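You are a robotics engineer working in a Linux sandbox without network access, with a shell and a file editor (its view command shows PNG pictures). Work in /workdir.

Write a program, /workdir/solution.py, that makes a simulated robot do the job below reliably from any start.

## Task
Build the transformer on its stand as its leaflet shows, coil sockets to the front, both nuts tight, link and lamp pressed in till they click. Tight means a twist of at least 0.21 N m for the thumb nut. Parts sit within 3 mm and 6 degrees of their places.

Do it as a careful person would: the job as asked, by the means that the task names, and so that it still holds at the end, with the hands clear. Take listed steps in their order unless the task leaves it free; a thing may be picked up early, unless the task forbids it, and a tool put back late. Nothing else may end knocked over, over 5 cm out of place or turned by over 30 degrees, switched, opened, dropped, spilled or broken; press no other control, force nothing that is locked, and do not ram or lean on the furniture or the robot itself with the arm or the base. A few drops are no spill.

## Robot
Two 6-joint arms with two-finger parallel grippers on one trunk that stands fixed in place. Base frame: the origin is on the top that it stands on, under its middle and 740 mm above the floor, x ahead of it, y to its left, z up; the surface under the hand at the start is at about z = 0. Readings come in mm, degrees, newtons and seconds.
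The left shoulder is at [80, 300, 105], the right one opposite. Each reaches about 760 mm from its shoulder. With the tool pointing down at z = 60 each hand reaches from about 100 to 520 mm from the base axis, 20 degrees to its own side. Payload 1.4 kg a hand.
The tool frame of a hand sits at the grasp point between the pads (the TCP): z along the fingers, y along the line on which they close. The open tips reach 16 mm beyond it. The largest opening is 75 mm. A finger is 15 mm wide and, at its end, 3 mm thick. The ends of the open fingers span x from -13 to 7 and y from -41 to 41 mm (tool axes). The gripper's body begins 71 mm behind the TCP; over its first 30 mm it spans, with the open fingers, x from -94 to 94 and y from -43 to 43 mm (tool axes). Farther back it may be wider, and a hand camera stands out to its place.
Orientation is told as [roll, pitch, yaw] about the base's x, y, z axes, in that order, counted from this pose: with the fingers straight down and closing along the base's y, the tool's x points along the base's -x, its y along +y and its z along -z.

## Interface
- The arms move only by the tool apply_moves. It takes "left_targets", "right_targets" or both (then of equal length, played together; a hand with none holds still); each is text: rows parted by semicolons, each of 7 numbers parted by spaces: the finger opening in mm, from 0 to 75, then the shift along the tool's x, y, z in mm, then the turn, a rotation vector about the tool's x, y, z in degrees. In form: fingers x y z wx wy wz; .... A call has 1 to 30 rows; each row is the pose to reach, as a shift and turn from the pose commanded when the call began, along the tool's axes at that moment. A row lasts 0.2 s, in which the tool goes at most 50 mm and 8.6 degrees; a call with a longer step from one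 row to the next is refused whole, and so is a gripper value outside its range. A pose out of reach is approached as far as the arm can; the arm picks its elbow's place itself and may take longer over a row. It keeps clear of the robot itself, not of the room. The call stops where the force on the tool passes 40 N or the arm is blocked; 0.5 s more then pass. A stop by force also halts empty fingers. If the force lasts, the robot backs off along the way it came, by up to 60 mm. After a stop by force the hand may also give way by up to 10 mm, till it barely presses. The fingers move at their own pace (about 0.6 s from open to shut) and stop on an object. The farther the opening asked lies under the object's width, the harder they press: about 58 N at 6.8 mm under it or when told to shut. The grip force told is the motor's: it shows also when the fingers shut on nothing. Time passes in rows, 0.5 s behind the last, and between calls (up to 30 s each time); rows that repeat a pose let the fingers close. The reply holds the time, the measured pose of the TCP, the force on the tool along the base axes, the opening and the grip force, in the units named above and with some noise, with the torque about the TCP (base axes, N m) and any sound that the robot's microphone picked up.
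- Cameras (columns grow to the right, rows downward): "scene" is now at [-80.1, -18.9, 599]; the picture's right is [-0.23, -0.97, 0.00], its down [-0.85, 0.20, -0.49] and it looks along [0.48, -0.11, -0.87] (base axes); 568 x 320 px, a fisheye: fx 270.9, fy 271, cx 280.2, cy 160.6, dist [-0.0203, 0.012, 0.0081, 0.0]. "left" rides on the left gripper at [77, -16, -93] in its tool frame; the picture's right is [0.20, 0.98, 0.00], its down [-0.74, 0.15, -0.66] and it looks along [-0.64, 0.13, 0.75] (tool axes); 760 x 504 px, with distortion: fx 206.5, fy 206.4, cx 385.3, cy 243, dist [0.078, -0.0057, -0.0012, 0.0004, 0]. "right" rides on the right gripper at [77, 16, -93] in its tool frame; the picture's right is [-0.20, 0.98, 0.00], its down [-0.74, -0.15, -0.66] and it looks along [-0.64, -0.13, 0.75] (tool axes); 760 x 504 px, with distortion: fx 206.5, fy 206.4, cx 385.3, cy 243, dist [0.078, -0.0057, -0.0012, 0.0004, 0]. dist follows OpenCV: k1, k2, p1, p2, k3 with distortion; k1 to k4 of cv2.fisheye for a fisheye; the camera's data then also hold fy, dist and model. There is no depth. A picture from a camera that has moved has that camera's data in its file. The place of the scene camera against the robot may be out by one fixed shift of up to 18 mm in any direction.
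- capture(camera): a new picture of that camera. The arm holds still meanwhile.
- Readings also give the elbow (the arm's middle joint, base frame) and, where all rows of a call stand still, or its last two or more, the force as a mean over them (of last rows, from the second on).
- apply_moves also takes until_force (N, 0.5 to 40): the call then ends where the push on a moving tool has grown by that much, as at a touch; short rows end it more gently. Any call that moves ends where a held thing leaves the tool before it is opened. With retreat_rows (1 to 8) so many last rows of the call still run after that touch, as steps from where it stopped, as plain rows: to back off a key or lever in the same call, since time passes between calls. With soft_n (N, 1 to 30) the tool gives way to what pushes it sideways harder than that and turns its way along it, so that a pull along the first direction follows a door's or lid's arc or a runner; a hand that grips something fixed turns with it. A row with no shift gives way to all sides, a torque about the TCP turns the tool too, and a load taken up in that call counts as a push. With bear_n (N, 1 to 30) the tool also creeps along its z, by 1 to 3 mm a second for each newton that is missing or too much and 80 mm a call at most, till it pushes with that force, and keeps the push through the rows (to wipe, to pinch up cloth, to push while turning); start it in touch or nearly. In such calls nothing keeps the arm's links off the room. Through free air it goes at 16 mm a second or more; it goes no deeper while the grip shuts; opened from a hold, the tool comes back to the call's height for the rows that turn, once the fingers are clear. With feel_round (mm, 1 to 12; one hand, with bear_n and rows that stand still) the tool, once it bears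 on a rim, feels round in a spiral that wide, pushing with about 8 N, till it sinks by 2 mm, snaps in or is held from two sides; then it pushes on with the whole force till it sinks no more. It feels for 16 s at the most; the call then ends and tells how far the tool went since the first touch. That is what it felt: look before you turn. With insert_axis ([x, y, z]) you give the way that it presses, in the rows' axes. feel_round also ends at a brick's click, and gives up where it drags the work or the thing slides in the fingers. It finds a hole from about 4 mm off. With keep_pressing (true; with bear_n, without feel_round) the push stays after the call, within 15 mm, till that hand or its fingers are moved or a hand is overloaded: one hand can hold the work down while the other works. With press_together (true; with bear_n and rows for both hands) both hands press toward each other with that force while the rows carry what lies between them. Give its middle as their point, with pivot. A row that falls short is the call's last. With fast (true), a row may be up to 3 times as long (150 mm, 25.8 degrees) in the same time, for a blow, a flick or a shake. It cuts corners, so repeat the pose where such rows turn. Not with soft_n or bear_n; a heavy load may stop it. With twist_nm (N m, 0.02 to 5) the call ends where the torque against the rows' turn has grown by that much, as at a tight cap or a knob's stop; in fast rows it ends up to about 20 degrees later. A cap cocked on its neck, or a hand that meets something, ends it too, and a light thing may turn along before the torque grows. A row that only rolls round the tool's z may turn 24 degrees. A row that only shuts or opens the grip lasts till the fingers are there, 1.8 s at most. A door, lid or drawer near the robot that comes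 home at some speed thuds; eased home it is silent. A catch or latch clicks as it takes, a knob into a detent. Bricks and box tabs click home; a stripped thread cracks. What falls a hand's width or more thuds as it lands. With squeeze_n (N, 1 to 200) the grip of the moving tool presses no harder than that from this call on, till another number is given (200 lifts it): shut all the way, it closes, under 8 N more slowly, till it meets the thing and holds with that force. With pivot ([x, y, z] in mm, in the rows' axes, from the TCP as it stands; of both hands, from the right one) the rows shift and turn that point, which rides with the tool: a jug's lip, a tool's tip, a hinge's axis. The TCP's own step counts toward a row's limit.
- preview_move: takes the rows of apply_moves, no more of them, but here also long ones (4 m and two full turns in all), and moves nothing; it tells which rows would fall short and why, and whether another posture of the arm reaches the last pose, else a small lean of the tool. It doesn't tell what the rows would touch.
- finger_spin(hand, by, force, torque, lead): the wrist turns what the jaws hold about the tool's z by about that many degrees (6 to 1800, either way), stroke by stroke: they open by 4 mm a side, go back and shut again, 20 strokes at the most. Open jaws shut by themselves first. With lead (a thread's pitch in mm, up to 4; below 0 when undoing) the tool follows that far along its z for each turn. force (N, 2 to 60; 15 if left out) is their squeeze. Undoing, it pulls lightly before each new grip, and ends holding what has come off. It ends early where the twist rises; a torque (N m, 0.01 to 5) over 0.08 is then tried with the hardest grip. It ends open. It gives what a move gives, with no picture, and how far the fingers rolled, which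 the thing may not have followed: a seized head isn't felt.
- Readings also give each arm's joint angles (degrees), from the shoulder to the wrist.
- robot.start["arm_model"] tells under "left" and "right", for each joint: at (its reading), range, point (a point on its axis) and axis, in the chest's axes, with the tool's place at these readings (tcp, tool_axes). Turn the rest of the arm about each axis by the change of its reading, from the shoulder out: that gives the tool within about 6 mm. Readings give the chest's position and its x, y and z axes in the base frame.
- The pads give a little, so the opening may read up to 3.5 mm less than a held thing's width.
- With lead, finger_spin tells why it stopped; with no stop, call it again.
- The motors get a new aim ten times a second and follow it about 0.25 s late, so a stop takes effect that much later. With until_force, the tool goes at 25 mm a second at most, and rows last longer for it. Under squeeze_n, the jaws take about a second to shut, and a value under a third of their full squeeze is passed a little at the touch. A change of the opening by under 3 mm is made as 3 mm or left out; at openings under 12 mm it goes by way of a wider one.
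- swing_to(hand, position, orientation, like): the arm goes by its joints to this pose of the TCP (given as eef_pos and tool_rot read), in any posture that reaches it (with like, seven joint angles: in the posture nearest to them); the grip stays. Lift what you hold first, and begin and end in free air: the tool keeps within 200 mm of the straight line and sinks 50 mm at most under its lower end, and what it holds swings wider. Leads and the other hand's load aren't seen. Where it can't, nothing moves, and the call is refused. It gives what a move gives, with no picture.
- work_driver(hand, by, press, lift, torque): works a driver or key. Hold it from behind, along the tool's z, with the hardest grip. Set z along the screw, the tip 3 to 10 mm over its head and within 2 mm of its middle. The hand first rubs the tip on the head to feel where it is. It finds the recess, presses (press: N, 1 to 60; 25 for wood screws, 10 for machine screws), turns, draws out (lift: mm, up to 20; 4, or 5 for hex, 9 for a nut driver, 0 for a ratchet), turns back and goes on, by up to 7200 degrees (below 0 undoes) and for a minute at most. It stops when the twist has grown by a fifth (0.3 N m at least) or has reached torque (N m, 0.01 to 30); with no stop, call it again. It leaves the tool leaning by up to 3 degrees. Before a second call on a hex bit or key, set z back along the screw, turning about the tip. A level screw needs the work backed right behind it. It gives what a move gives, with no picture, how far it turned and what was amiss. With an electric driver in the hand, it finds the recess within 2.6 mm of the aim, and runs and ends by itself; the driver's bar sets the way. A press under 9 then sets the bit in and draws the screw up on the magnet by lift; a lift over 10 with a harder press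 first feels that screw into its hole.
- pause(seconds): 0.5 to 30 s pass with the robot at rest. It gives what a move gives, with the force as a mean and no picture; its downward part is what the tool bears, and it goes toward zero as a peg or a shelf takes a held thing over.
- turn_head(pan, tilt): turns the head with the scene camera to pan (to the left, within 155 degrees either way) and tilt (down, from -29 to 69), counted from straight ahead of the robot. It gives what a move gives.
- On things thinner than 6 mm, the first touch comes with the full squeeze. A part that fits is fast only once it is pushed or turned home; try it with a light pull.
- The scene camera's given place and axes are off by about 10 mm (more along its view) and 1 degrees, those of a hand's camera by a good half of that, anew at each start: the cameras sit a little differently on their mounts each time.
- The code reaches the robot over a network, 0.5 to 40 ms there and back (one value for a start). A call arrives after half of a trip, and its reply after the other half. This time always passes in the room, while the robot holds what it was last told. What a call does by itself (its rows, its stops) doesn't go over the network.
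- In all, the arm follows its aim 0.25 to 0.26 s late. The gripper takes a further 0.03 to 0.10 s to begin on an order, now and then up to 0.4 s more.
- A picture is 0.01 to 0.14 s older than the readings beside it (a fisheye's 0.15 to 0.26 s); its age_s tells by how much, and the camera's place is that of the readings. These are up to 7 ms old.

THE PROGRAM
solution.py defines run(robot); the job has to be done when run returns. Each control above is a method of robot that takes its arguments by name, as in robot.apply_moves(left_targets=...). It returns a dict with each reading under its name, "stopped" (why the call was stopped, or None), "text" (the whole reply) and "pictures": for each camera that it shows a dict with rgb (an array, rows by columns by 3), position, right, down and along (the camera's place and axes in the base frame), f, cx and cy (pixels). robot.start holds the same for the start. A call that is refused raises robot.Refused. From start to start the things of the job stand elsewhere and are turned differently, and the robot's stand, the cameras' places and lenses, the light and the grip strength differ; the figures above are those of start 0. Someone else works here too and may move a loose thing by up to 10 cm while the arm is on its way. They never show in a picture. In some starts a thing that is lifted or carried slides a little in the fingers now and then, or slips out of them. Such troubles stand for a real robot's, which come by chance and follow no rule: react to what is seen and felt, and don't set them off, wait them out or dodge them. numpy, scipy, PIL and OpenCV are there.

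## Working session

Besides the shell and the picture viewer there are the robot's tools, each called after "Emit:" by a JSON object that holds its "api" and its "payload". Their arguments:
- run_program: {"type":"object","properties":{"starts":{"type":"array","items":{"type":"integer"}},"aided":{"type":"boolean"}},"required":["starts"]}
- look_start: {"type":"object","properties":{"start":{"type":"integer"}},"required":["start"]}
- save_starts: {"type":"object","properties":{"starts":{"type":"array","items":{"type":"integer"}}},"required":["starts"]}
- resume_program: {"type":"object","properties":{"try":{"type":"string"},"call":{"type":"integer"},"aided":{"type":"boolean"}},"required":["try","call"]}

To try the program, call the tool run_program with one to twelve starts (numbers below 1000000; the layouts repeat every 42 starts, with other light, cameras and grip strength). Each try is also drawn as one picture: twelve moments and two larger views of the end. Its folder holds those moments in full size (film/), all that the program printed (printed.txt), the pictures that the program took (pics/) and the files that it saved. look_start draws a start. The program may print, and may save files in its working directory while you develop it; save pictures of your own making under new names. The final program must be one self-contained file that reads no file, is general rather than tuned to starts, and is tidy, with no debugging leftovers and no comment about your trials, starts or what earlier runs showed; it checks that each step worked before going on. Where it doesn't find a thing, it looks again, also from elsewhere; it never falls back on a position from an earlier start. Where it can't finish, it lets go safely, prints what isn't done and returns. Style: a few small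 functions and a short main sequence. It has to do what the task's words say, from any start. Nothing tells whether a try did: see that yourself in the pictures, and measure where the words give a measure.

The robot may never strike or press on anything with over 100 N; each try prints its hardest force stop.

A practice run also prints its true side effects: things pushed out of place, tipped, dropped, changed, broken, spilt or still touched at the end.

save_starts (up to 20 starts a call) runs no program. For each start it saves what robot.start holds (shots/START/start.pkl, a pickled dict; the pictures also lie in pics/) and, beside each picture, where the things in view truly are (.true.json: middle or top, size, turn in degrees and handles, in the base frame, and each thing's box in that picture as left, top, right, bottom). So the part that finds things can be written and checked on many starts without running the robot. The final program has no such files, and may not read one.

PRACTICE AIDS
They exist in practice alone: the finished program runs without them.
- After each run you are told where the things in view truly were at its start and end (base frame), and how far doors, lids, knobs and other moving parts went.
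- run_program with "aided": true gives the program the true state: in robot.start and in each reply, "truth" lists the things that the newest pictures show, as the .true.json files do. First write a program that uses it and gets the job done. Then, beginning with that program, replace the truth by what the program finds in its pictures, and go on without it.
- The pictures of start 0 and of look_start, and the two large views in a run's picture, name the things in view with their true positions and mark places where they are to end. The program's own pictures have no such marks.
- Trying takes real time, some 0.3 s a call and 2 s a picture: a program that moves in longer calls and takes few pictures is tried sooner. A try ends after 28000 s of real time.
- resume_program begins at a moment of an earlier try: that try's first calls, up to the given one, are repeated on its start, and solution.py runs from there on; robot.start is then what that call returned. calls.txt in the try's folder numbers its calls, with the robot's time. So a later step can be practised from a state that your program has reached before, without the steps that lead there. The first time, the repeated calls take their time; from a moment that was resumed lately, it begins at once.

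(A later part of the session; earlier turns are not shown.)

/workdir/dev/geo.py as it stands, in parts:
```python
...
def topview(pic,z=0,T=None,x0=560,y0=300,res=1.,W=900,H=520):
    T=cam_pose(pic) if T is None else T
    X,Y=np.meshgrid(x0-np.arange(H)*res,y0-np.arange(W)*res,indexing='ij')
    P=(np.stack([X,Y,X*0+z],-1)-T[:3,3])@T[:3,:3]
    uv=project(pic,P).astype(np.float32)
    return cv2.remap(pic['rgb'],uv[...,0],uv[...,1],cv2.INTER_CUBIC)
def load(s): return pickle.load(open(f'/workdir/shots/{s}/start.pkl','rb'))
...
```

```bash
cd /workdir; cat dev/vis.py dev/models.py dev/exp_arm.py
```

```text
from kin import *
from geo import project,cam_pose
from scipy.spatial import ConvexHull
inv=np.linalg.inv
def apply(T,P): return P@T[:3,:3].T+T[:3,3]
def unit(v): return v/(np.linalg.norm(v,axis=-1,keepdims=True)+1e-12)
def twist(v): return pose(v[:3],Rot.from_rotvec(v[3:],degrees=True).as_matrix())
def untwist(T): return np.r_[T[:3,3],Rot.from_matrix(T[:3,:3]).as_rotvec(degrees=True)]
def box(x,y,z,r=0.): return np.array([(a,b,c) for a in x for b in y for c in z],float),r
def ring(x,y,r,z,n=24):
    a=np.arange(n)*2*np.pi/n; return np.c_[x+r*np.cos(a),y+r*np.sin(a),np.full(n,z)]
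def rod(x,y,*rz,n=24): return np.vstack([ring(x,y,r,z,n) for r,z in rz]),0.
def sym(h): return (-h,h)
class Model:
    def __init__(s,solids,marks=(),step=2.5):
        s.solids=solids; s.marks=marks; s.planes=[]; E=[]; s.ids=[]
        off=0
        for V,r in solids:
            h=ConvexHull(V); eq=h.equations
            s.planes.append(np.unique(eq.round(5),axis=0))
            for f,nb in enumerate(h.neighbors):
                for k,g in enumerate(nb):
                    c=eq[f,:3]@eq[g,:3]
                    if g>f and c<0.9995:
                        i,j=np.delete(h.simplices[f],k); E.append((off+i,off+j,eq[f,:3],eq[g,:3],r,c<.75))
            off+=len(V)
        for V,n in marks:
            for i in range(len(V)): E.append((off+i,off+(i+1)%len(V),n,n,0,True))
            off+=len(V)
        V=s.V=np.vstack([v for v,_ in list(solids)+list(marks)])
        S=[]
        for i,j,a,b,r,c in E:
            L=np.linalg.norm(V[i]-V[j]); n=max(1,round(L/step))
            for t in (np.arange(n)+.5)/n:
                if min(t,1-t)*L>=r: S.append(np.r_[i,j,t,a,b,r,c,L/n])
        S=np.array(S); i,j,t=S[:,0].astype(int),S[:,1].astype(int),S[:,2:3]
        P=V[i]*(1-t)+V[j]*t; a,b=S[:,3:6],S[:,6:9]
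        s.A=np.vstack(s.planes); s.first=np.cumsum([0]+[len(p) for p in s.planes])[:-1]
        cnt=sum((s.depth(P+.2*(u*a+v*b))<0).astype(int) for u in(-1,1) for v in(-1,1))
        keep=np.where((a*b).sum(1)<.3,cnt%2==1,s.depth(P+.2*(a+b))>0)
        S=S[keep]; s.i,s.j,s.t=i[keep],j[keep],t[keep]; s.P=P[keep]; s.tan=unit(V[s.j]-V[s.i])
        s.a,s.b,s.r,s.sharp,s.len=S[:,3:6],S[:,6:9],S[:,9:10],S[:,10]>0,S[:,11]
    def depth(s,P):
        return np.maximum.reduceat(P@s.A[:,:3].T+s.A[:,3],s.first,axis=1).min(1)
    def hides(s,eye,P,slack=.6):
        e=s.A[:,:3]@eye+s.A[:,3]+slack*.25; p=P@s.A[:,:3].T+s.A[:,3]+slack*.25
        with np.errstate(all='ignore'): t=e/(e-p)
        t0=np.maximum.reduceat(np.where(e>0,np.where(p>0,2,t),0),s.first,axis=1)
        t1=np.minimum.reduceat(np.where((e<=0)&(p>0),t,1),s.first,axis=1)
        return (t0<t1).any(1)
    def outline(s,eye):
        v=eye-s.P; fa,fb=(s.a*v).sum(1)>0,(s.b*v).sum(1)>0
        k=np.flatnonzero((fa!=fb)|(fa&fb&s.sharp)); sil=(fa!=fb)[k]
        k,sil=[x[~s.hides(eye,s.P[k])] for x in (k,sil)]
        mid=s.a[k]+s.b[k]; m=unit(np.cross(s.tan[k],v[k])); m*=np.sign((m*mid).sum(1,keepdims=True))
        return k,s.r[k]*(np.where(sil[:,None],m,unit(mid))-mid),sil
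def prep(pic):
    if 'img' not in pic:
        f=cv2.GaussianBlur(pic['rgb'].astype(np.float32),(0,0),.6)
        pic['img']=f@np.array([[.58,.58,.58],[1.06,-1.06,0],[.61,.61,-1.22]],np.float32).T
    return pic['img']
def sample(img,uv):
    uv=uv.astype(np.float32); sh=uv.shape[:-1]; uv=uv.reshape(sh[0],-1,2)
    return cv2.remap(img,uv[...,0],uv[...,1],cv2.INTER_CUBIC,borderMode=cv2.BORDER_REPLICATE).reshape(sh+(-1,))
def edges(pic,C,model,T,blockers=()):
    """visible samples"""
    M=inv(C)@T; eye=inv(M)[:3,3]; k,d,sil=model.outline(eye); P=model.P[k]+d; Q=apply(M,P)
    uv=project(pic,Q); H,W=pic['rgb'].shape[:2]
    ok=(Q[:,2]>.25*np.linalg.norm(Q,axis=1))&(uv[:,0]>4)&(uv[:,0]<W-5)&(uv[:,1]>4)&(uv[:,1]<H-5)
    for m,B in blockers:
        i=np.flatnonzero(ok)
        if len(i): ok[i]=~m.hides(apply(inv(B),C[:3,3]),apply(inv(B)@T,P[i]))
    if 'mask' in pic: ok[ok]=pic['mask'][uv[ok,1].round().astype(int),uv[ok,0].round().astype(int)]==0
    k,P,Q,uv,sil=k[ok],P[ok],Q[ok],uv[ok],sil[ok]
    t=project(pic,Q+.5*model.tan[k]@M[:3,:3].T)-uv; px=np.linalg.norm(t,axis=1)*2*model.len[k]; t=unit(t)
    return dict(k=k,P=P,uv=uv,n=np.c_[-t[:,1],t[:,0]],t=t,sil=sil,px=np.minimum(px/3,1))
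def search(pic,e,R):
    o=np.arange(-R-1,R+1.01,.5)
    uv=e['uv'][:,None,None]+o[None,:,None,None]*e['n'][:,None,None]+np.array([-1.,0,1])[None,None,:,None]*e['t'][:,None,None]
    v=sample(prep(pic),uv).mean(2); g=np.linalg.norm(v[:,2:]-v[:,:-2],axis=2); o=o[1:-1]
    c=g[:,1:-1]; peak=(c>=g[:,:-2])&(c>g[:,2:]); sc=peak*c/(c+20)*np.exp(-.5*(o[1:-1]/(.6*R))**2)
    i=sc.argmax(1); r=np.arange(len(i)); a,b,c=g[r,i],g[r,i+1],g[r,i+2]
    off=o[i+1]+.25*(a-c)/np.minimum(a-2*b+c,-1e-6)
    w=np.where(sc[r,i]>0,b*b/(b*b+12**2),0)
    return np.clip(off,-R,R),w
def draw(pic,C,items,blockers=(),scale=2,gam=.7):
    im=cv2.resize((255*(pic['rgb']/255.)**gam).astype(np.uint8),None,fx=scale,fy=scale,interpolation=cv2.INTER_CUBIC)
    for m,T in items:
        e=edges(pic,C,m,T,[b for b in list(items)+list(blockers) if b[1] is not T])
        for u,s in zip(e['uv'],e['sil']): cv2.circle(im,tuple(((u+.5)*scale*4-2).round().astype(int)),3,(0,255,0) if s else (0,255,255),-1,8,2)
    return im
def fit(views,items,T,sig,prior=None,radii=(10,7,5,3,2,2),blockers=()):
    """items: list of (model, pose in group frame); T group pose; sig prior sigmas in group frame"""
    prior=T if prior is None else prior; L=np.diag(1/np.array(sig,float)**2)
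    for R in radii:
        obs=[]
        for pic,C in views:
            for m,G in items:
                e=edges(pic,C,m,T@G,[(a,T@b) for a,b in items if b is not G]+list(blockers))
                if len(e['k']):
                    off,w=search(pic,e,R); obs.append((pic,inv(C),apply(G,e['P']),e['uv']+off[:,None]*e['n'],e['n'],w*e['px']))
        if not obs: return T,0,None
        w0=np.concatenate([o[5] for o in obs])
        def res(T): return np.concatenate([((project(p,apply(Ci@T,P))-u)*n).sum(1) for p,Ci,P,u,n,_ in obs])
        r=res(T); J=np.stack([(res(T@twist(np.eye(6)[i]*.05))-r)/.05 for i in range(6)],1)
        x=np.zeros(6); d=untwist(inv(prior)@T)
        for it in range(6):
            w=w0/(1+((r+J@x)/max(.4,R*.5*.7**it))**2)**2/1.**2
            Hh=J.T@(J*w[:,None])+L; x=-np.linalg.solve(Hh,J.T@(w*r)+L@d)
        T=T@twist(x)
    return T,(w0*(abs(r+J@x)<.8)).sum()/max(len(r),1),Hh
from vis import *
UP=np.array([0,0,1.])
D0=dict(sx0=-70,sx1=60,sy=90,sz0=2,sz1=14,sr=2,py=75,pr=4,pz=135,rx0=11,rx1=15,ry=30,rz=19,ex=10,ey0=46,ey1=50,
 fy=62,fw=11,fl=22,fz=2,bs=20,cl=25,cz=20,
 fl_t=3,fl_h=24,hole=11,wind=21,bx0=24,bx1=45,by=19,bz=21,sock=34.5,sockr=2.3,
 bh=75,bhr=5.5,nr=15,nh=4.2,nz0=0,lz0=14,lz1=34,lr=1,lb=5,lbz=40,kz0=14,kr=1.5)
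def shapes(D):
    g=type('D',(),D); S={}
    S['stand']=([box((g.sx0,g.sx1),sym(g.sy),(g.sz0,g.sz1),g.sr)]+[rod(0,s*g.py,(g.pr,g.sz1),(g.pr,g.pz),n=16) for s in(-1,1)]
      +[box((s*g.rx0,s*g.rx1),sym(g.ry),(g.sz1,g.rz),.7) for s in(-1,1)]+[box(sym(g.ex),(s*g.ey0,s*g.ey1),(g.sz1,g.rz),.7) for s in(-1,1)]
      +[box(x,(s*(g.fy-g.fw),s*(g.fy+g.fw)),(0,g.fz)) for s in(-1,1) for x in((g.sx0-g.fl,g.sx0+3),(g.sx1-3,g.sx1+g.fl))],[])
    S['core']=([box(sym(10),sym(45),(0,g.cz))]+[box(sym(10),(s*g.cl,s*45),(0,70)) for s in(-1,1)],[])
    S['yoke']=([box(sym(10),sym(45),(0,20))],[])
    S['bar']=([box(sym(12),sym(90),(0,12))],[(ring(0,s*g.bh,g.bhr,12,16),UP) for s in(-1,1)])
    S['nut']=([rod(0,0,(g.nr,g.nz0),(g.nr,15),n=32)],[(ring(0,0,g.nh,15,12),UP)])
    h=g.hole
    S['coil']=([box(sym(g.fl_h),sym(g.fl_h),(0,g.fl_t)),box(sym(g.fl_h),sym(g.fl_h),(46-g.fl_t,46)),box(sym(g.wind),sym(g.wind),(g.fl_t,46-g.fl_t),0),box((-g.bx1,-g.bx0),sym(g.by),(0,g.bz))],
       [(np.array([(-h,-h,46),(h,-h,46),(h,h,46),(-h,h,46.)]),UP)]+[(ring(-g.sock,s*9.5,g.sockr,g.bz,8),UP) for s in(-1,1)])
    pins=[rod(0,s*9.5,(1,0),(2,3),(2,14),n=8) for s in(-1,1)]
    S['lamp']=([box(sym(8),sym(15),(g.lz0,g.lz1),g.lr),rod(0,0,(g.lb,g.lz1),(g.lb,g.lbz),n=12),rod(0,0,(4.8,40.4),(6,43),(5.8,45.7),(4.3,48.2),(1.5,49.8),n=12)]+pins,[])
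    S['link']=([box(sym(6),sym(15),(g.kz0,36),g.kr)]+pins,[])
    S['holder']=([box(sym(22),sym(56),(0,20))],[(ring(0,a*31+s*9.5,2.7,20,8),UP) for s in(-1,1) for a in(-1,1)])
    return S
def truth_pose(x):
    n=x['name']; c=x['centre']; y=x.get('yaw',0)
    kind=[k for k in('core','coil','yoke','bar','nut','link','lamp','holder') if k in n.split()]
    if not kind: return None
    kind=kind[0]; T=pose(c)@turn(2,y-90)
    if kind=='coil': return kind,pose((c[0],c[1],0))@turn(2,y+90)@shift(10.5,0,0)
    if x['tilt']>45: T=T@turn(1,90)
    return kind,T@shift(0,0,-x['size'][2]/2)
np.set_printoptions(precision=2,suppress=True,linewidth=170)
LOG=[]
class Arm:
    def __init__(s,robot,side):
        s.r=robot; s.n=side; s.rep=robot.start; s.w=75
        s.cmd=pose(robot.start[side+'_eef_pos'],rot_of(robot.start[side+'_tool_rot']))
    def play(s,Ts,w=None,**kw):
        if w is not None: s.w=w
        for k in range(0,len(Ts),30):
            rows=[]
            for T in Ts[k:k+30]:
                D=np.linalg.inv(s.cmd)@T
                rows.append(' '.join('%.3f'%v for v in np.r_[s.w,D[:3,3],Rot.from_matrix(D[:3,:3]).as_rotvec(degrees=True)]))
            s.rep=s.r.apply_moves(**{s.n+'_targets':';'.join(rows)},**kw); s.cmd=T
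            extra=[l for l in s.rep['text'].split('\n') if not l.startswith(('left_','right_','chest','head','clock')) and 'joints allow' not in l]
            if extra or s.rep['stopped']: print('!!',extra,s.rep['stopped'])
            if s.rep['stopped']: break
        LOG.append(('move',s.n,s.cmd.copy(),{k:v for k,v in s.rep.items() if k!='pictures'}))
        return s.rep
    def T(s): return pose(s.rep[s.n+'_eef_pos'],rot_of(s.rep[s.n+'_tool_rot']))
    def go(s,T,hold=0,joint=True,step=30,**kw):
        q0,q1=ik(s.n,s.cmd),ik(s.n,T)
        assert margin(s.n,q1)>0.5,(q1,T)
        D=np.linalg.inv(s.cmd)@T; rv=Rot.from_matrix(D[:3,:3]).as_rotvec()
        n=int(max(1,np.ceil(np.linalg.norm(D[:3,3])/step),np.ceil(np.degrees(np.linalg.norm(rv))/6),np.ceil(abs(q1-q0).max()/6)))
        if joint: Ts=[fk(s.n,q0+(q1-q0)*(i+1)/n) for i in range(n)]
        else: Ts=[s.cmd@pose(D[:3,3]*(i+1)/n,Rot.from_rotvec(rv*(i+1)/n).as_matrix()) for i in range(n)]
        r=s.play(Ts+[T]*hold,**kw)
        print(s.n,T[:3,3],'dp',s.T()[:3,3]-T[:3,3],'dq',joints(r,s.n)-q1,'F',r[s.n+'_contact_force'],r[s.n+'_width'])
        return r
    def snap(s,cam=None):
        r=s.r.capture(camera=cam or s.n); p=r['pictures'][cam or s.n]
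        LOG.append(('pic',cam or s.n,p,{k:v for k,v in s.rep.items() if k!='pictures'},r.get('truth'))); return p
def dump(): pickle.dump(LOG,open('log.pkl','wb'))
def rtool(side,p,tilt=0,yaw=0,roll=0):
    b=np.degrees(np.arctan2(p[1]-BASE[side][1],p[0]-60))
    return pose(p)@turn(2,b)@turn(1,-tilt)@turn(0,roll)@turn(2,yaw-b)@pose(R=R0)
```

```bash
cd /workdir/dev; cat ba.py t7.py t10.py t12.py e2.py sheet.py zoom.py fake.py; python -c "
import pickle
d=pickle.load(open('ba24b.pkl','rb'))
print(type(d)); print(d[2] if isinstance(d,(tuple,list)) else d.keys())"
```

```text
from models import *
from scipy.optimize import least_squares
import scipy.sparse as sp
np.set_printoptions(precision=2,suppress=True,linewidth=170)
def add_masks(L):
    for side in('left','right'):
        P=[l[2] for l in L if l[1]==side]
        if not P: continue
        m=(np.array([cv2.blur(p['rgb'],(3,3)).max(2) for p in P]).max(0)<110).astype(np.uint8)
        m=cv2.dilate(cv2.morphologyEx(m,cv2.MORPH_OPEN,np.ones((3,3))),np.ones((9,9)))
        for p in P: p['mask']=m
def locate_cam(pic,C,items,tries=12,seed=0):
    rng=np.random.default_rng(seed); best=(-1,C)
    loc=[(m,inv(C)@T) for m,T in items]
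    es=[edges(pic,np.eye(4),m,T) for m,T in loc]
    P=np.vstack([apply(T,e['P']) for (m,T),e in zip(loc,es)])[::2]; n=np.vstack([e['n'] for e in es])[::2]
    g=cv2.GaussianBlur(prep(pic),(0,0),1.5); gx=cv2.Sobel(g,-1,1,0)/8; gy=cv2.Sobel(g,-1,0,1)/8
    X=rng.normal(size=(1500,6))*[5,5,5,2,2,2]; sc=[]
    for x in X:
        uv=project(pic,apply(twist(x),P))[:,None]
        v=np.linalg.norm(sample(gx,uv)[:,0]*n[:,:1]+sample(gy,uv)[:,0]*n[:,1:],axis=1); sc.append((v/(v+5)).mean())
    for i in np.argsort(sc)[::-1][:tries]:
        T,q,H=fit([(pic,np.eye(4))],loc,twist(X[i]),[15,15,15,5,5,5],prior=np.eye(4),radii=(8,5,3,2))
        if q>best[0]: best=(q,C@inv(T))
    return best
def joint(pics,Cs,objs,D,free,R=3,truth=None):
    S=shapes(D); M={k:Model(*v) for k,v in S.items()}; obs=[]
    for pi,(pic,C) in enumerate(zip(pics,Cs)):
        if C is None: continue
        for oi,(k,T) in enumerate(objs):
            e=edges(pic,C,M[k],T,[(M[a],b) for a,b in objs if b is not T])
            if len(e['k'])>5:
                off,w=search(pic,e,R); m=M[k]; kk=e['k']
                obs.append((pi,oi,m.i[kk],m.j[kk],m.t[kk],e['P']-m.P[kk],e['uv']+off[:,None]*e['n'],e['n'],w*e['px']))
    def verts(D): return {k:np.vstack([v for v,_ in list(s[0])+list(s[1])]) for k,s in shapes(D).items()}
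    V0=verts(D); dV=[verts({**D,f:D[f]+1}) for f in free]
    nc,no=len(pics),len(objs); N=6*nc+6*no+len(free); Js=[];rs=[];ws=[]
    for pi,oi,i,j,t,d,u,n,w in obs:
        k,T=objs[oi]; C=Cs[pi]
        f=lambda C,T,V:((project(pics[pi],apply(inv(C)@T,V[i]*(1-t)+V[j]*t+d))-u)*n).sum(1)
        r=f(C,T,V0[k]); J=np.zeros((len(r),N))
        for a in range(6):
            X=twist(np.eye(6)[a]*.02); J[:,6*pi+a]=(f(C@X,T,V0[k])-r)/.02; J[:,6*nc+6*oi+a]=(f(C,pose(T[:3,3])@X@pose(R=T[:3,:3]),V0[k])-r)/.02
        for a,v in enumerate(dV):
            if abs(v[k]-V0[k]).max()>0: J[:,6*nc+6*no+a]=(f(C,T,V0[k]+(v[k]-V0[k])*.02)-r)/.02
        Js.append(sp.csr_matrix(J)); rs.append(r); ws.append(w)
    J=sp.vstack(Js).tocsr(); r=np.concatenate(rs); w0=np.concatenate(ws)
    Ld=np.full(N,1e-2); b=np.zeros(N)
    for oi,(k,T) in enumerate(objs):
        s=6*nc+6*oi; Ld[s+2:s+5]=1e6
        if truth[oi] is not None:
            Ld[s:s+2]=10; b[s:s+2]=(T-truth[oi])[:2,3]
    Ld[6*nc+6*no:]=.5
    x=np.zeros(N)
    for it in range(6):
        w=w0/(1+((r+J@x)/max(.4,R*.5*.7**it))**2)**2
        H=(J.T@sp.diags(w)@J).toarray()+np.diag(Ld); x=-np.linalg.solve(H,J.T@(w*r)+Ld*b)
    Cs=[None if C is None else C@twist(x[6*i:6*i+6]) for i,C in enumerate(Cs)]
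    objs=[(k,pose(T[:3,3])@twist(x[6*nc+6*i:6*nc+6*i+6])@pose(R=T[:3,:3])) for i,(k,T) in enumerate(objs)]
    D={**D,**{f:round(float(D[f]+x[6*nc+6*no+a]),2) for a,f in enumerate(free)}}
    print('inl',(w0*(abs(r+J@x)<.7)).sum()/w0.sum(),np.median(abs(r+J@x)))
    return Cs,objs,D
def load_run(path):
    L=[x for x in pickle.load(open(path,'rb')) if x[0]=='pic']; tr={}
    for l in L:
        for x in l[4]:
            p=truth_pose(x)
            if p: tr[x['name']+(str(x['centre'][1]>-100) if 'nut' in x['name'] else '')]=p
    return L,list(tr.values())
from ba import *
L,_=load_run('../runs/006_start24/log.pkl'); Cs,objs,D=pickle.load(open('ba24.pkl','rb'))
def frames(side,q):
    T=pose(BASE[side]); out=[]
    for pre,ax,a in((shift(0,0,0),2,q[0]),(shift(20,0,0),1,q[1]),(shift(0,0,264),1,q[2]-90),(shift(245,0,60),1,q[3]-90),(shift(0,0,-74),0,-q[4]),(np.eye(4),2,-q[5])):
        T=T@pre@turn(ax,a); out.append(T)
    return out
COM=[(1,(0,0,132),1.47),(2,(122,0,54),.98),(3,(20,0,-55),.47),(4,(0,0,-20),.4),(5,(-10,0,-90),.7)]
def grav(side,q):
    F=frames(side,q); ax=[F[0][:3,2],F[1][:3,1],F[2][:3,1],F[3][:3,1],-F[4][:3,0],-F[5][:3,2]]
    t=np.zeros(6)
    for k,c,m in COM:
        p=apply(F[k],np.array(c,float))
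        for j in range(k+1): t[j]+=ax[j]@np.cross(p-F[j][:3,3],[0,0,-9.81*m])/1000
    return t
for side in('right','left'):
    I=[i for i,l in enumerate(L) if l[1]==side]
    Tr=[pose(L[i][3][side+'_eef_pos'],rot_of(L[i][3][side+'_tool_rot'])) for i in I]
    Q=[ik(side,T) for T in Tr]; Mn=inv(Tr[0])@cam_pose(L[I[0]][2]); G=[grav(side,q) for q in Q]
    print(side,'nominal mount',untwist(Mn),untwist(inv(Tr[5])@cam_pose(L[I[5]][2])))
    S=[np.sign(Q[k]-Q[k-1]) for k in range(len(Q))]
    def res(x,use):
        r=[]
        for q,g,s,i in zip(Q,G,S,I):
            dq=x[:6]+use[0]*x[12:18]*g+use[1]*x[18:24]*s+use[2]*x[24:30]*np.tanh(g/.05)
            r.append(untwist(inv(fk(side,q+dq)@Mn@twist(x[6:12]))@Cs[i])*[1,1,1,4,4,4])
        return np.r_[np.ravel(r),x[:6]/10,x[6:9]/20,x[9:12]/2,x[12:]/10]
    for use in[(0,0,0),(1,0,0),(1,1,0),(1,0,1),(1,1,1)]:
        o=least_squares(res,np.zeros(30),args=(use,)); r=o.fun[:6*len(I)].reshape(-1,6)/[1,1,1,4,4,4]
        print(use,'rms',r.std(0)); print(o.x.reshape(5,6)[[0,1]+[2+k for k in range(3) if use[k]]])
    print(np.c_[r,G][:20])
from ba import *
exec(open('t7.py').read().split("for side in('right'")[0])
L=load_run('../runs/006_start24/log.pkl')[0]+load_run('../runs/007_start24/log.pkl')[0]; Cs,objs,D=pickle.load(open('ba24b.pkl','rb'))
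MN={'right':twist(np.array([77.56,16.07,-92.25,-29.5,-36.22,96.83])),'left':twist(np.array([77.34,-16.,-92.81,-34.34,-27.95,74.72]))}
out={}
for side in('right','left'):
    I=[i for i,l in enumerate(L) if l[1]==side and i<=55]; Mn=MN[side]
    Q=[ik(side,cam_pose(L[i][2])@inv(Mn)) for i in I]; G=[grav(side,q) for q in Q]
    S=[np.clip((Q[0]-Q[0]),-1,1)]
    for k in range(1,len(Q)): S.append(np.clip(S[-1]+(Q[k]-Q[k-1])/.2,-1,1))
    def res(x,use):
        r=[]; x=x.reshape(-1,6)
        for q,g,s,i in zip(Q,G,S,I):
            dq=x[0]+use[0]*x[2]*g+use[1]*x[3]*s+use[2]*x[4]*np.tanh(g/.03)
            B=pose(BASE[side]); B=B@twist(x[5]*use[3])@inv(B)
            r.append(untwist(inv(B@fk(side,q+dq)@Mn@twist(x[1]))@Cs[i])*[1,1,1,4,4,4])
        return np.r_[np.ravel(r),x[0]/10,x[1,:3]/20,x[1,3:]/2,x[2:5].ravel(),x[5]/10]
    for use in[(0,0,0,1),(1,0,0,1),(0,1,0,1),(1,1,1,1),(1,1,0,1)]:
        o=least_squares(res,np.zeros(36),args=(use,),loss='soft_l1'); r=o.fun[:6*len(I)].reshape(-1,6)/[1,1,1,4,4,4]
        print(use,'rms',r.std(0),*o.x.reshape(-1,6)[[0,1]+[2+k for k in range(4) if use[k]]])
    out[side]=(o.x.reshape(-1,6),Mn@twist(o.x[6:12]))
    print('mount',untwist(out[side][1]))
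pickle.dump(out,open('cal24.pkl','wb'))
from t11 import *
def planex(pic,C,x,s=4.2):
    a,b=np.meshgrid(np.arange(-90,90,1/s),np.arange(-95,25,1/s))
    uv=project(pic,apply(inv(C),np.stack([a*0+x,a,b],-1))).astype(np.float32)
    im=cv2.remap(pic['rgb'],uv[...,0],uv[...,1],cv2.INTER_CUBIC); im=(255*np.clip(im/160.,0,1)**.8).astype(np.uint8)
    for v in range(-80,90,20): cv2.line(im,(int((v+90)*s),0),(int((v+90)*s),999),(0,255,255),1); cv2.putText(im,str(v),(int((v+90)*s),12),0,.45,(255,255,0),1)
    for v in range(-80,30,20): cv2.line(im,(0,int((v+95)*s)),(999,int((v+95)*s)),(0,255,255),1); cv2.putText(im,str(v),(0,int((v+95)*s)),0,.45,(255,255,0),1)
    return im
ims=[planex(L[i][2],cal[L[i][1]][1],7) for i in (37,41,49,53)]
print([L[i][3][L[i][1]+'_width'] for i in range(37,55)])
cv2.imwrite('../pics/s.png',np.vstack([np.hstack(ims[:2]),np.hstack(ims[2:])])[...,::-1])
import json,glob
seen={}
for s in range(42):
    for f in glob.glob(f'../shots/{s}/pics/*.true.json'):
        for x in json.load(open(f))['things']:
            if not truth_pose(x) and 'key' not in x['name'] and 'banana' not in x['name']: seen.setdefault(x['name'],{})[s]=(x['centre'],x.get('size'),x.get('yaw'),x.get('tilt'))
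for k,v in seen.items(): print(k,len(v),list(v.items())[:(12 if 'transf' in k else 1)])
def run(robot):
    a=Arm(robot,'right'); b=Arm(robot,'left')
    a.go(rtool('right',[300,-296,160],8),hold=2)
    b.go(rtool('left',[300,296,160],8),hold=2)
    for p,t,y,r in [([260,-100,170],8,0,0),([260,-100,170],12,0,25),([260,-100,170],12,0,-25),([260,-130,170],12,60,-25),([260,-130,170],12,110,20),([260,-70,180],12,-35,20),([250,-70,190],30,0,0)]:
        a.go(rtool('right',p,t,y,r),hold=3); a.snap()
    a.go(rtool('right',[190,-70,100],0,0),hold=3)
    for w in (75,60,45,30,15,0):
        a.play([a.cmd]*5,w=w); a.snap()
    a.play([a.cmd]*5,w=75)
    for p,t,y,r in [([260,60,170],10,0,0),([260,60,170],12,0,25),([260,60,170],12,0,-25),([260,90,170],12,-60,25),([260,90,170],12,-110,-20),([260,90,170],30,-50,0)]:
        b.go(rtool('left',p,t,y,r),hold=3); b.snap()
    b.go(rtool('left',[200,130,120],0,-60),hold=3)
    for w in (75,60,45,30,15,0):
        b.play([b.cmd]*5,w=w); b.snap()
    b.go(rtool('left',[260,120,110],35,-40),hold=3)
    for y in (-50,-10,30,70,110,150):
        a.go(rtool('right',[190,-70,100],0,y),hold=3); a.snap('left'); LOG[-1]+=(dict(b.rep,pictures=0),)
    a.go(rtool('right',[190,-70,100],30,60),hold=3); a.snap('left')
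    a.play([a.cmd]*5,w=0); a.snap('left')
    a.go(rtool('right',[190,-70,100],0,150),hold=3); a.snap('left')
    a.go(rtool('right',[190,-70,100],0,0),hold=3); a.snap('left')
    dump()
import sys,pickle,cv2,numpy as np
L=[x for x in pickle.load(open(sys.argv[1],'rb')) if x[0]=='pic']
ids=[int(a) for a in sys.argv[2].split(',')]; cols=int(sys.argv[3]) if len(sys.argv)>3 else 2
ims=[]
for i in ids:
    im=L[i][2]['rgb'][::-1,::-1,::-1].copy(); im=(255*(im/255.)**.7).astype(np.uint8); cv2.putText(im,str(i),(5,25),0,.8,(0,255,255),2); ims.append(im)
while len(ims)%cols: ims.append(ims[0]*0)
cv2.imwrite('/workdir/pics/s.png',np.vstack([np.hstack(ims[i:i+cols]) for i in range(0,len(ims),cols)]))
from geo import *
import sys
def virt(pic,target,half,size=380,T=None,gam=.7):
    T=cam_pose(pic) if T is None else T
    z=np.array(target,float)-T[:3,3]; d=np.linalg.norm(z); z/=d; x=np.cross(z,[0,0,1]); x/=np.linalg.norm(x); y=np.cross(z,x)
    g=np.linspace(-half,half,size); P=z*d+g[None,:,None]*x+g[:,None,None]*y
    uv=project(pic,P@T[:3,:3]).astype(np.float32)
    im=cv2.remap(pic['rgb'],uv[...,0],uv[...,1],cv2.INTER_CUBIC)
    return (255*(im/255.)**gam).astype(np.uint8)
if __name__=='__main__':
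    L=[x for x in pickle.load(open('../runs/006_start24/log.pkl','rb')) if x[0]=='pic']
    t={}
    for l in L:
        for x in l[4]: t[x['name']+(str(x['centre'][1]>0) if 'nut' in x['name'] else '')]=x['centre']
    ims=[]
    for n,h,ids in [('red coil',60,[2,13,14,15]),('white lamp block',45,[4,18,19,15]),('thumb nutFalse',35,[2,13,14,6]),('yellow bridging link',60,[1,14,15,16])]:
        ims.append(np.hstack([virt(L[i][2],t[n],h) for i in ids]))
    cv2.imwrite('../pics/s.png',np.vstack(ims)[...,::-1])
import sys,pickle
exec(open('../solution.py').read())
class Fake:
    def __init__(s,n): s.start=pickle.load(open(f'../shots/{n}/start.pkl','rb'))
    def apply_moves(s,**k): return s.start
    def capture(s,camera): return s.start
    def pause(s,**k): return s.start
dump=lambda:0
run(Fake(int(sys.argv[1])))
<class 'tuple'>
{'sx0': -62, 'sx1': 62, 'sy': 95.17, 'sz0': 0, 'sz1': 15.17, 'sr': 2, 'py': 76.27, 'pr': 3.9, 'pz': 133.54, 'rx0': 11.5, 'rx1': 15.5, 'ry': 29.59, 'rz': 20.7, 'ex': 9.43, 'ey0': 46.5, 'ey1': 50.5, 'fy': 70.3, 'fw': 12.3, 'fl': 22.41, 'fz': 1.06, 'bs': 20.0, 'cl': 25.3, 'cz': 19.89, 'fl_t': 2, 'fl_h': 24, 'hole': 10.47, 'wind': 20.34, 'bx0': 24.02, 'bx1': 44.99, 'by': 18.99, 'bz': 23.9, 'sock': 35.09, 'sockr': 2.21, 'bh': 76.18, 'bhr': 4.78, 'nr': 15.12, 'nh': 4.09, 'nz0': 0, 'lz0': 13.13, 'lz1': 31.42, 'lr': 1, 'lb': 5.4, 'lbz': 37.86, 'kz0': 14.98, 'kr': 1.5}
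```

View /workdir/start0/pics/000_scene.png

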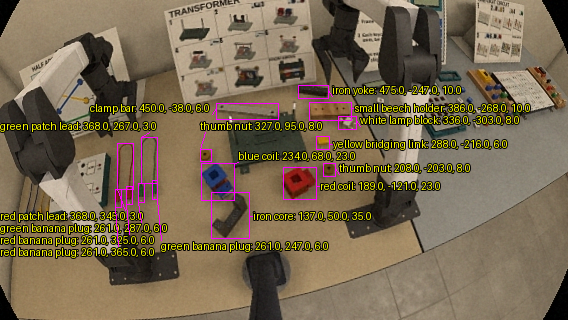

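View /workdir/start0/pics/000_right.png

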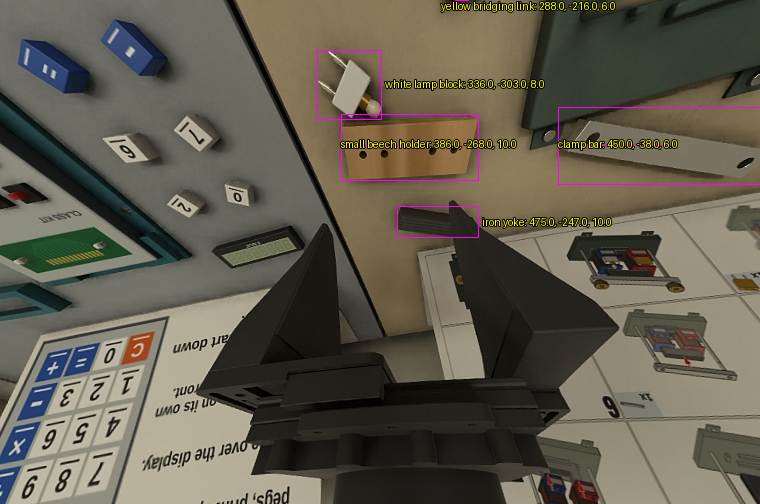

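```bash
cd /workdir/dev; cat > m1.py <<'E'
from geo import *
import sys
ims=[]
for s in [int(a) for a in sys.argv[1].split(',')]:
    p=load(s)['pictures']['scene']; im=topview(p,0,x0=600,y0=320,res=2,W=470,H=290); cv2.putText(im,str(s),(5,20),0,.6,(0,255,255),2); ims.append(im)
cv2.imwrite('../pics/s.png',np.vstack([np.hstack(ims[i:i+3]) for i in range(0,len(ims),3)])[...,::-1])
E
python m1.py 12,15,18,21,26,29,31,34,36,38,40,41; python - <<'E'
import json
t=json.load(open('/workdir/shots/12/pics/000_scene.true.json'))
print(t.keys()); 
for x in t['things']: print(x)
E
```

```text
dict_keys(['time_s', 'things'])
{'name': 'iron core', 'centre': [162.0, -93.0, 35.0], 'size': [90.0, 20.0, 70.0], 'yaw': 153.0, 'tilt': 0, 'foot_top_z': [0.0, 70.0], 'box': [284, 125, 306, 174]}
{'name': 'red coil', 'centre': [208.0, -245.0, 23.0], 'size': [48.0, 69.0, 46.0], 'yaw': -103.0, 'tilt': 0, 'foot_top_z': [0.0, 46.0], 'box': [339, 110, 364, 144]}
{'name': 'blue coil', 'centre': [279.0, 84.0, 23.0], 'size': [48.0, 69.0, 46.0], 'yaw': -146.0, 'tilt': 0, 'foot_top_z': [0.0, 46.0], 'box': [202, 99, 235, 135]}
{'name': 'iron yoke', 'centre': [463.0, -322.0, 10.0], 'size': [90.0, 20.0, 20.0], 'yaw': 42.0, 'tilt': 0, 'foot_top_z': [0.0, 20.0], 'box': [338, 47, 366, 67]}
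{'name': 'clamp bar', 'centre': [469.0, -154.0, 6.0], 'size': [180.0, 24.0, 12.0], 'yaw': 115.0, 'tilt': 0, 'foot_top_z': [0.0, 12.0], 'box': [270, 44, 325, 75]}
{'name': 'thumb nut', 'centre': [383.0, 34.0, 8.0], 'size': [30.0, 30.0, 15.0], 'yaw': 26.0, 'tilt': 0, 'foot_top_z': [0.0, 15.0], 'box': [229, 81, 242, 92]}
{'name': 'thumb nut', 'centre': [305.0, -340.0, 8.0], 'size': [30.0, 30.0, 15.0], 'yaw': 134.0, 'tilt': 0, 'foot_top_z': [0.0, 15.0], 'box': [367, 91, 379, 102]}
{'name': 'yellow bridging link', 'centre': [309.0, -267.0, 6.0], 'size': [30.0, 12.0, 36.0], 'yaw': -169.0, 'tilt': 90, 'foot_top_z': [0.0, 12.0], 'box': [340, 92, 356, 105]}
{'name': 'white lamp block', 'centre': [459.0, 31.0, 8.0], 'size': [30.0, 16.0, 50.0], 'yaw': 170.0, 'tilt': 90, 'foot_top_z': [0.0, 16.0], 'box': [226, 61, 243, 73]}
{'name': 'small beech holder', 'centre': [380.0, -305.0, 10.0], 'size': [112.0, 44.0, 20.0], 'yaw': -90.0, 'tilt': 0, 'foot_top_z': [0.0, 20.0], 'box': [333, 66, 376, 88]}
{'name': 'red patch lead', 'centre': [368.0, 295.0, 3.0], 'corners': [[287.0, 315.0, 6.0], [287.0, 275.0, 6.0], [433.0, 281.0, 2.0], [434.0, 315.0, 2.0]], 'top_z': 6.0, 'box': [138, 87, 159, 131]}
{'name': 'green patch lead', 'centre': [368.0, 217.0, 3.0], 'corners': [[287.0, 237.0, 6.0], [287.0, 197.0, 6.0], [435.0, 202.0, 2.0], [436.0, 232.0, 2.0]], 'top_z': 6.0, 'box': [163, 82, 183, 127]}
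{'name': 'red banana plug', 'centre': [261.0, 315.0, 6.0], 'size': [12.0, 12.0, 50.0], 'yaw': -90.0, 'tilt': 90, 'foot_top_z': [0.0, 12.0], 'box': [135, 131, 141, 148]}
{'name': 'red banana plug', 'centre': [261.0, 275.0, 6.0], 'size': [12.0, 12.0, 50.0], 'yaw': -90.0, 'tilt': 90, 'foot_top_z': [0.0, 12.0], 'box': [148, 129, 153, 146]}
{'name': 'green banana plug', 'centre': [261.0, 237.0, 6.0], 'size': [12.0, 12.0, 50.0], 'yaw': -90.0, 'tilt': 90, 'foot_top_z': [0.0, 12.0], 'box': [161, 127, 166, 145]}
{'name': 'green banana plug', 'centre': [261.0, 197.0, 6.0], 'size': [12.0, 12.0, 50.0], 'yaw': -90.0, 'tilt': 90, 'foot_top_z': [0.0, 12.0], 'box': [174, 124, 180, 142]}
```

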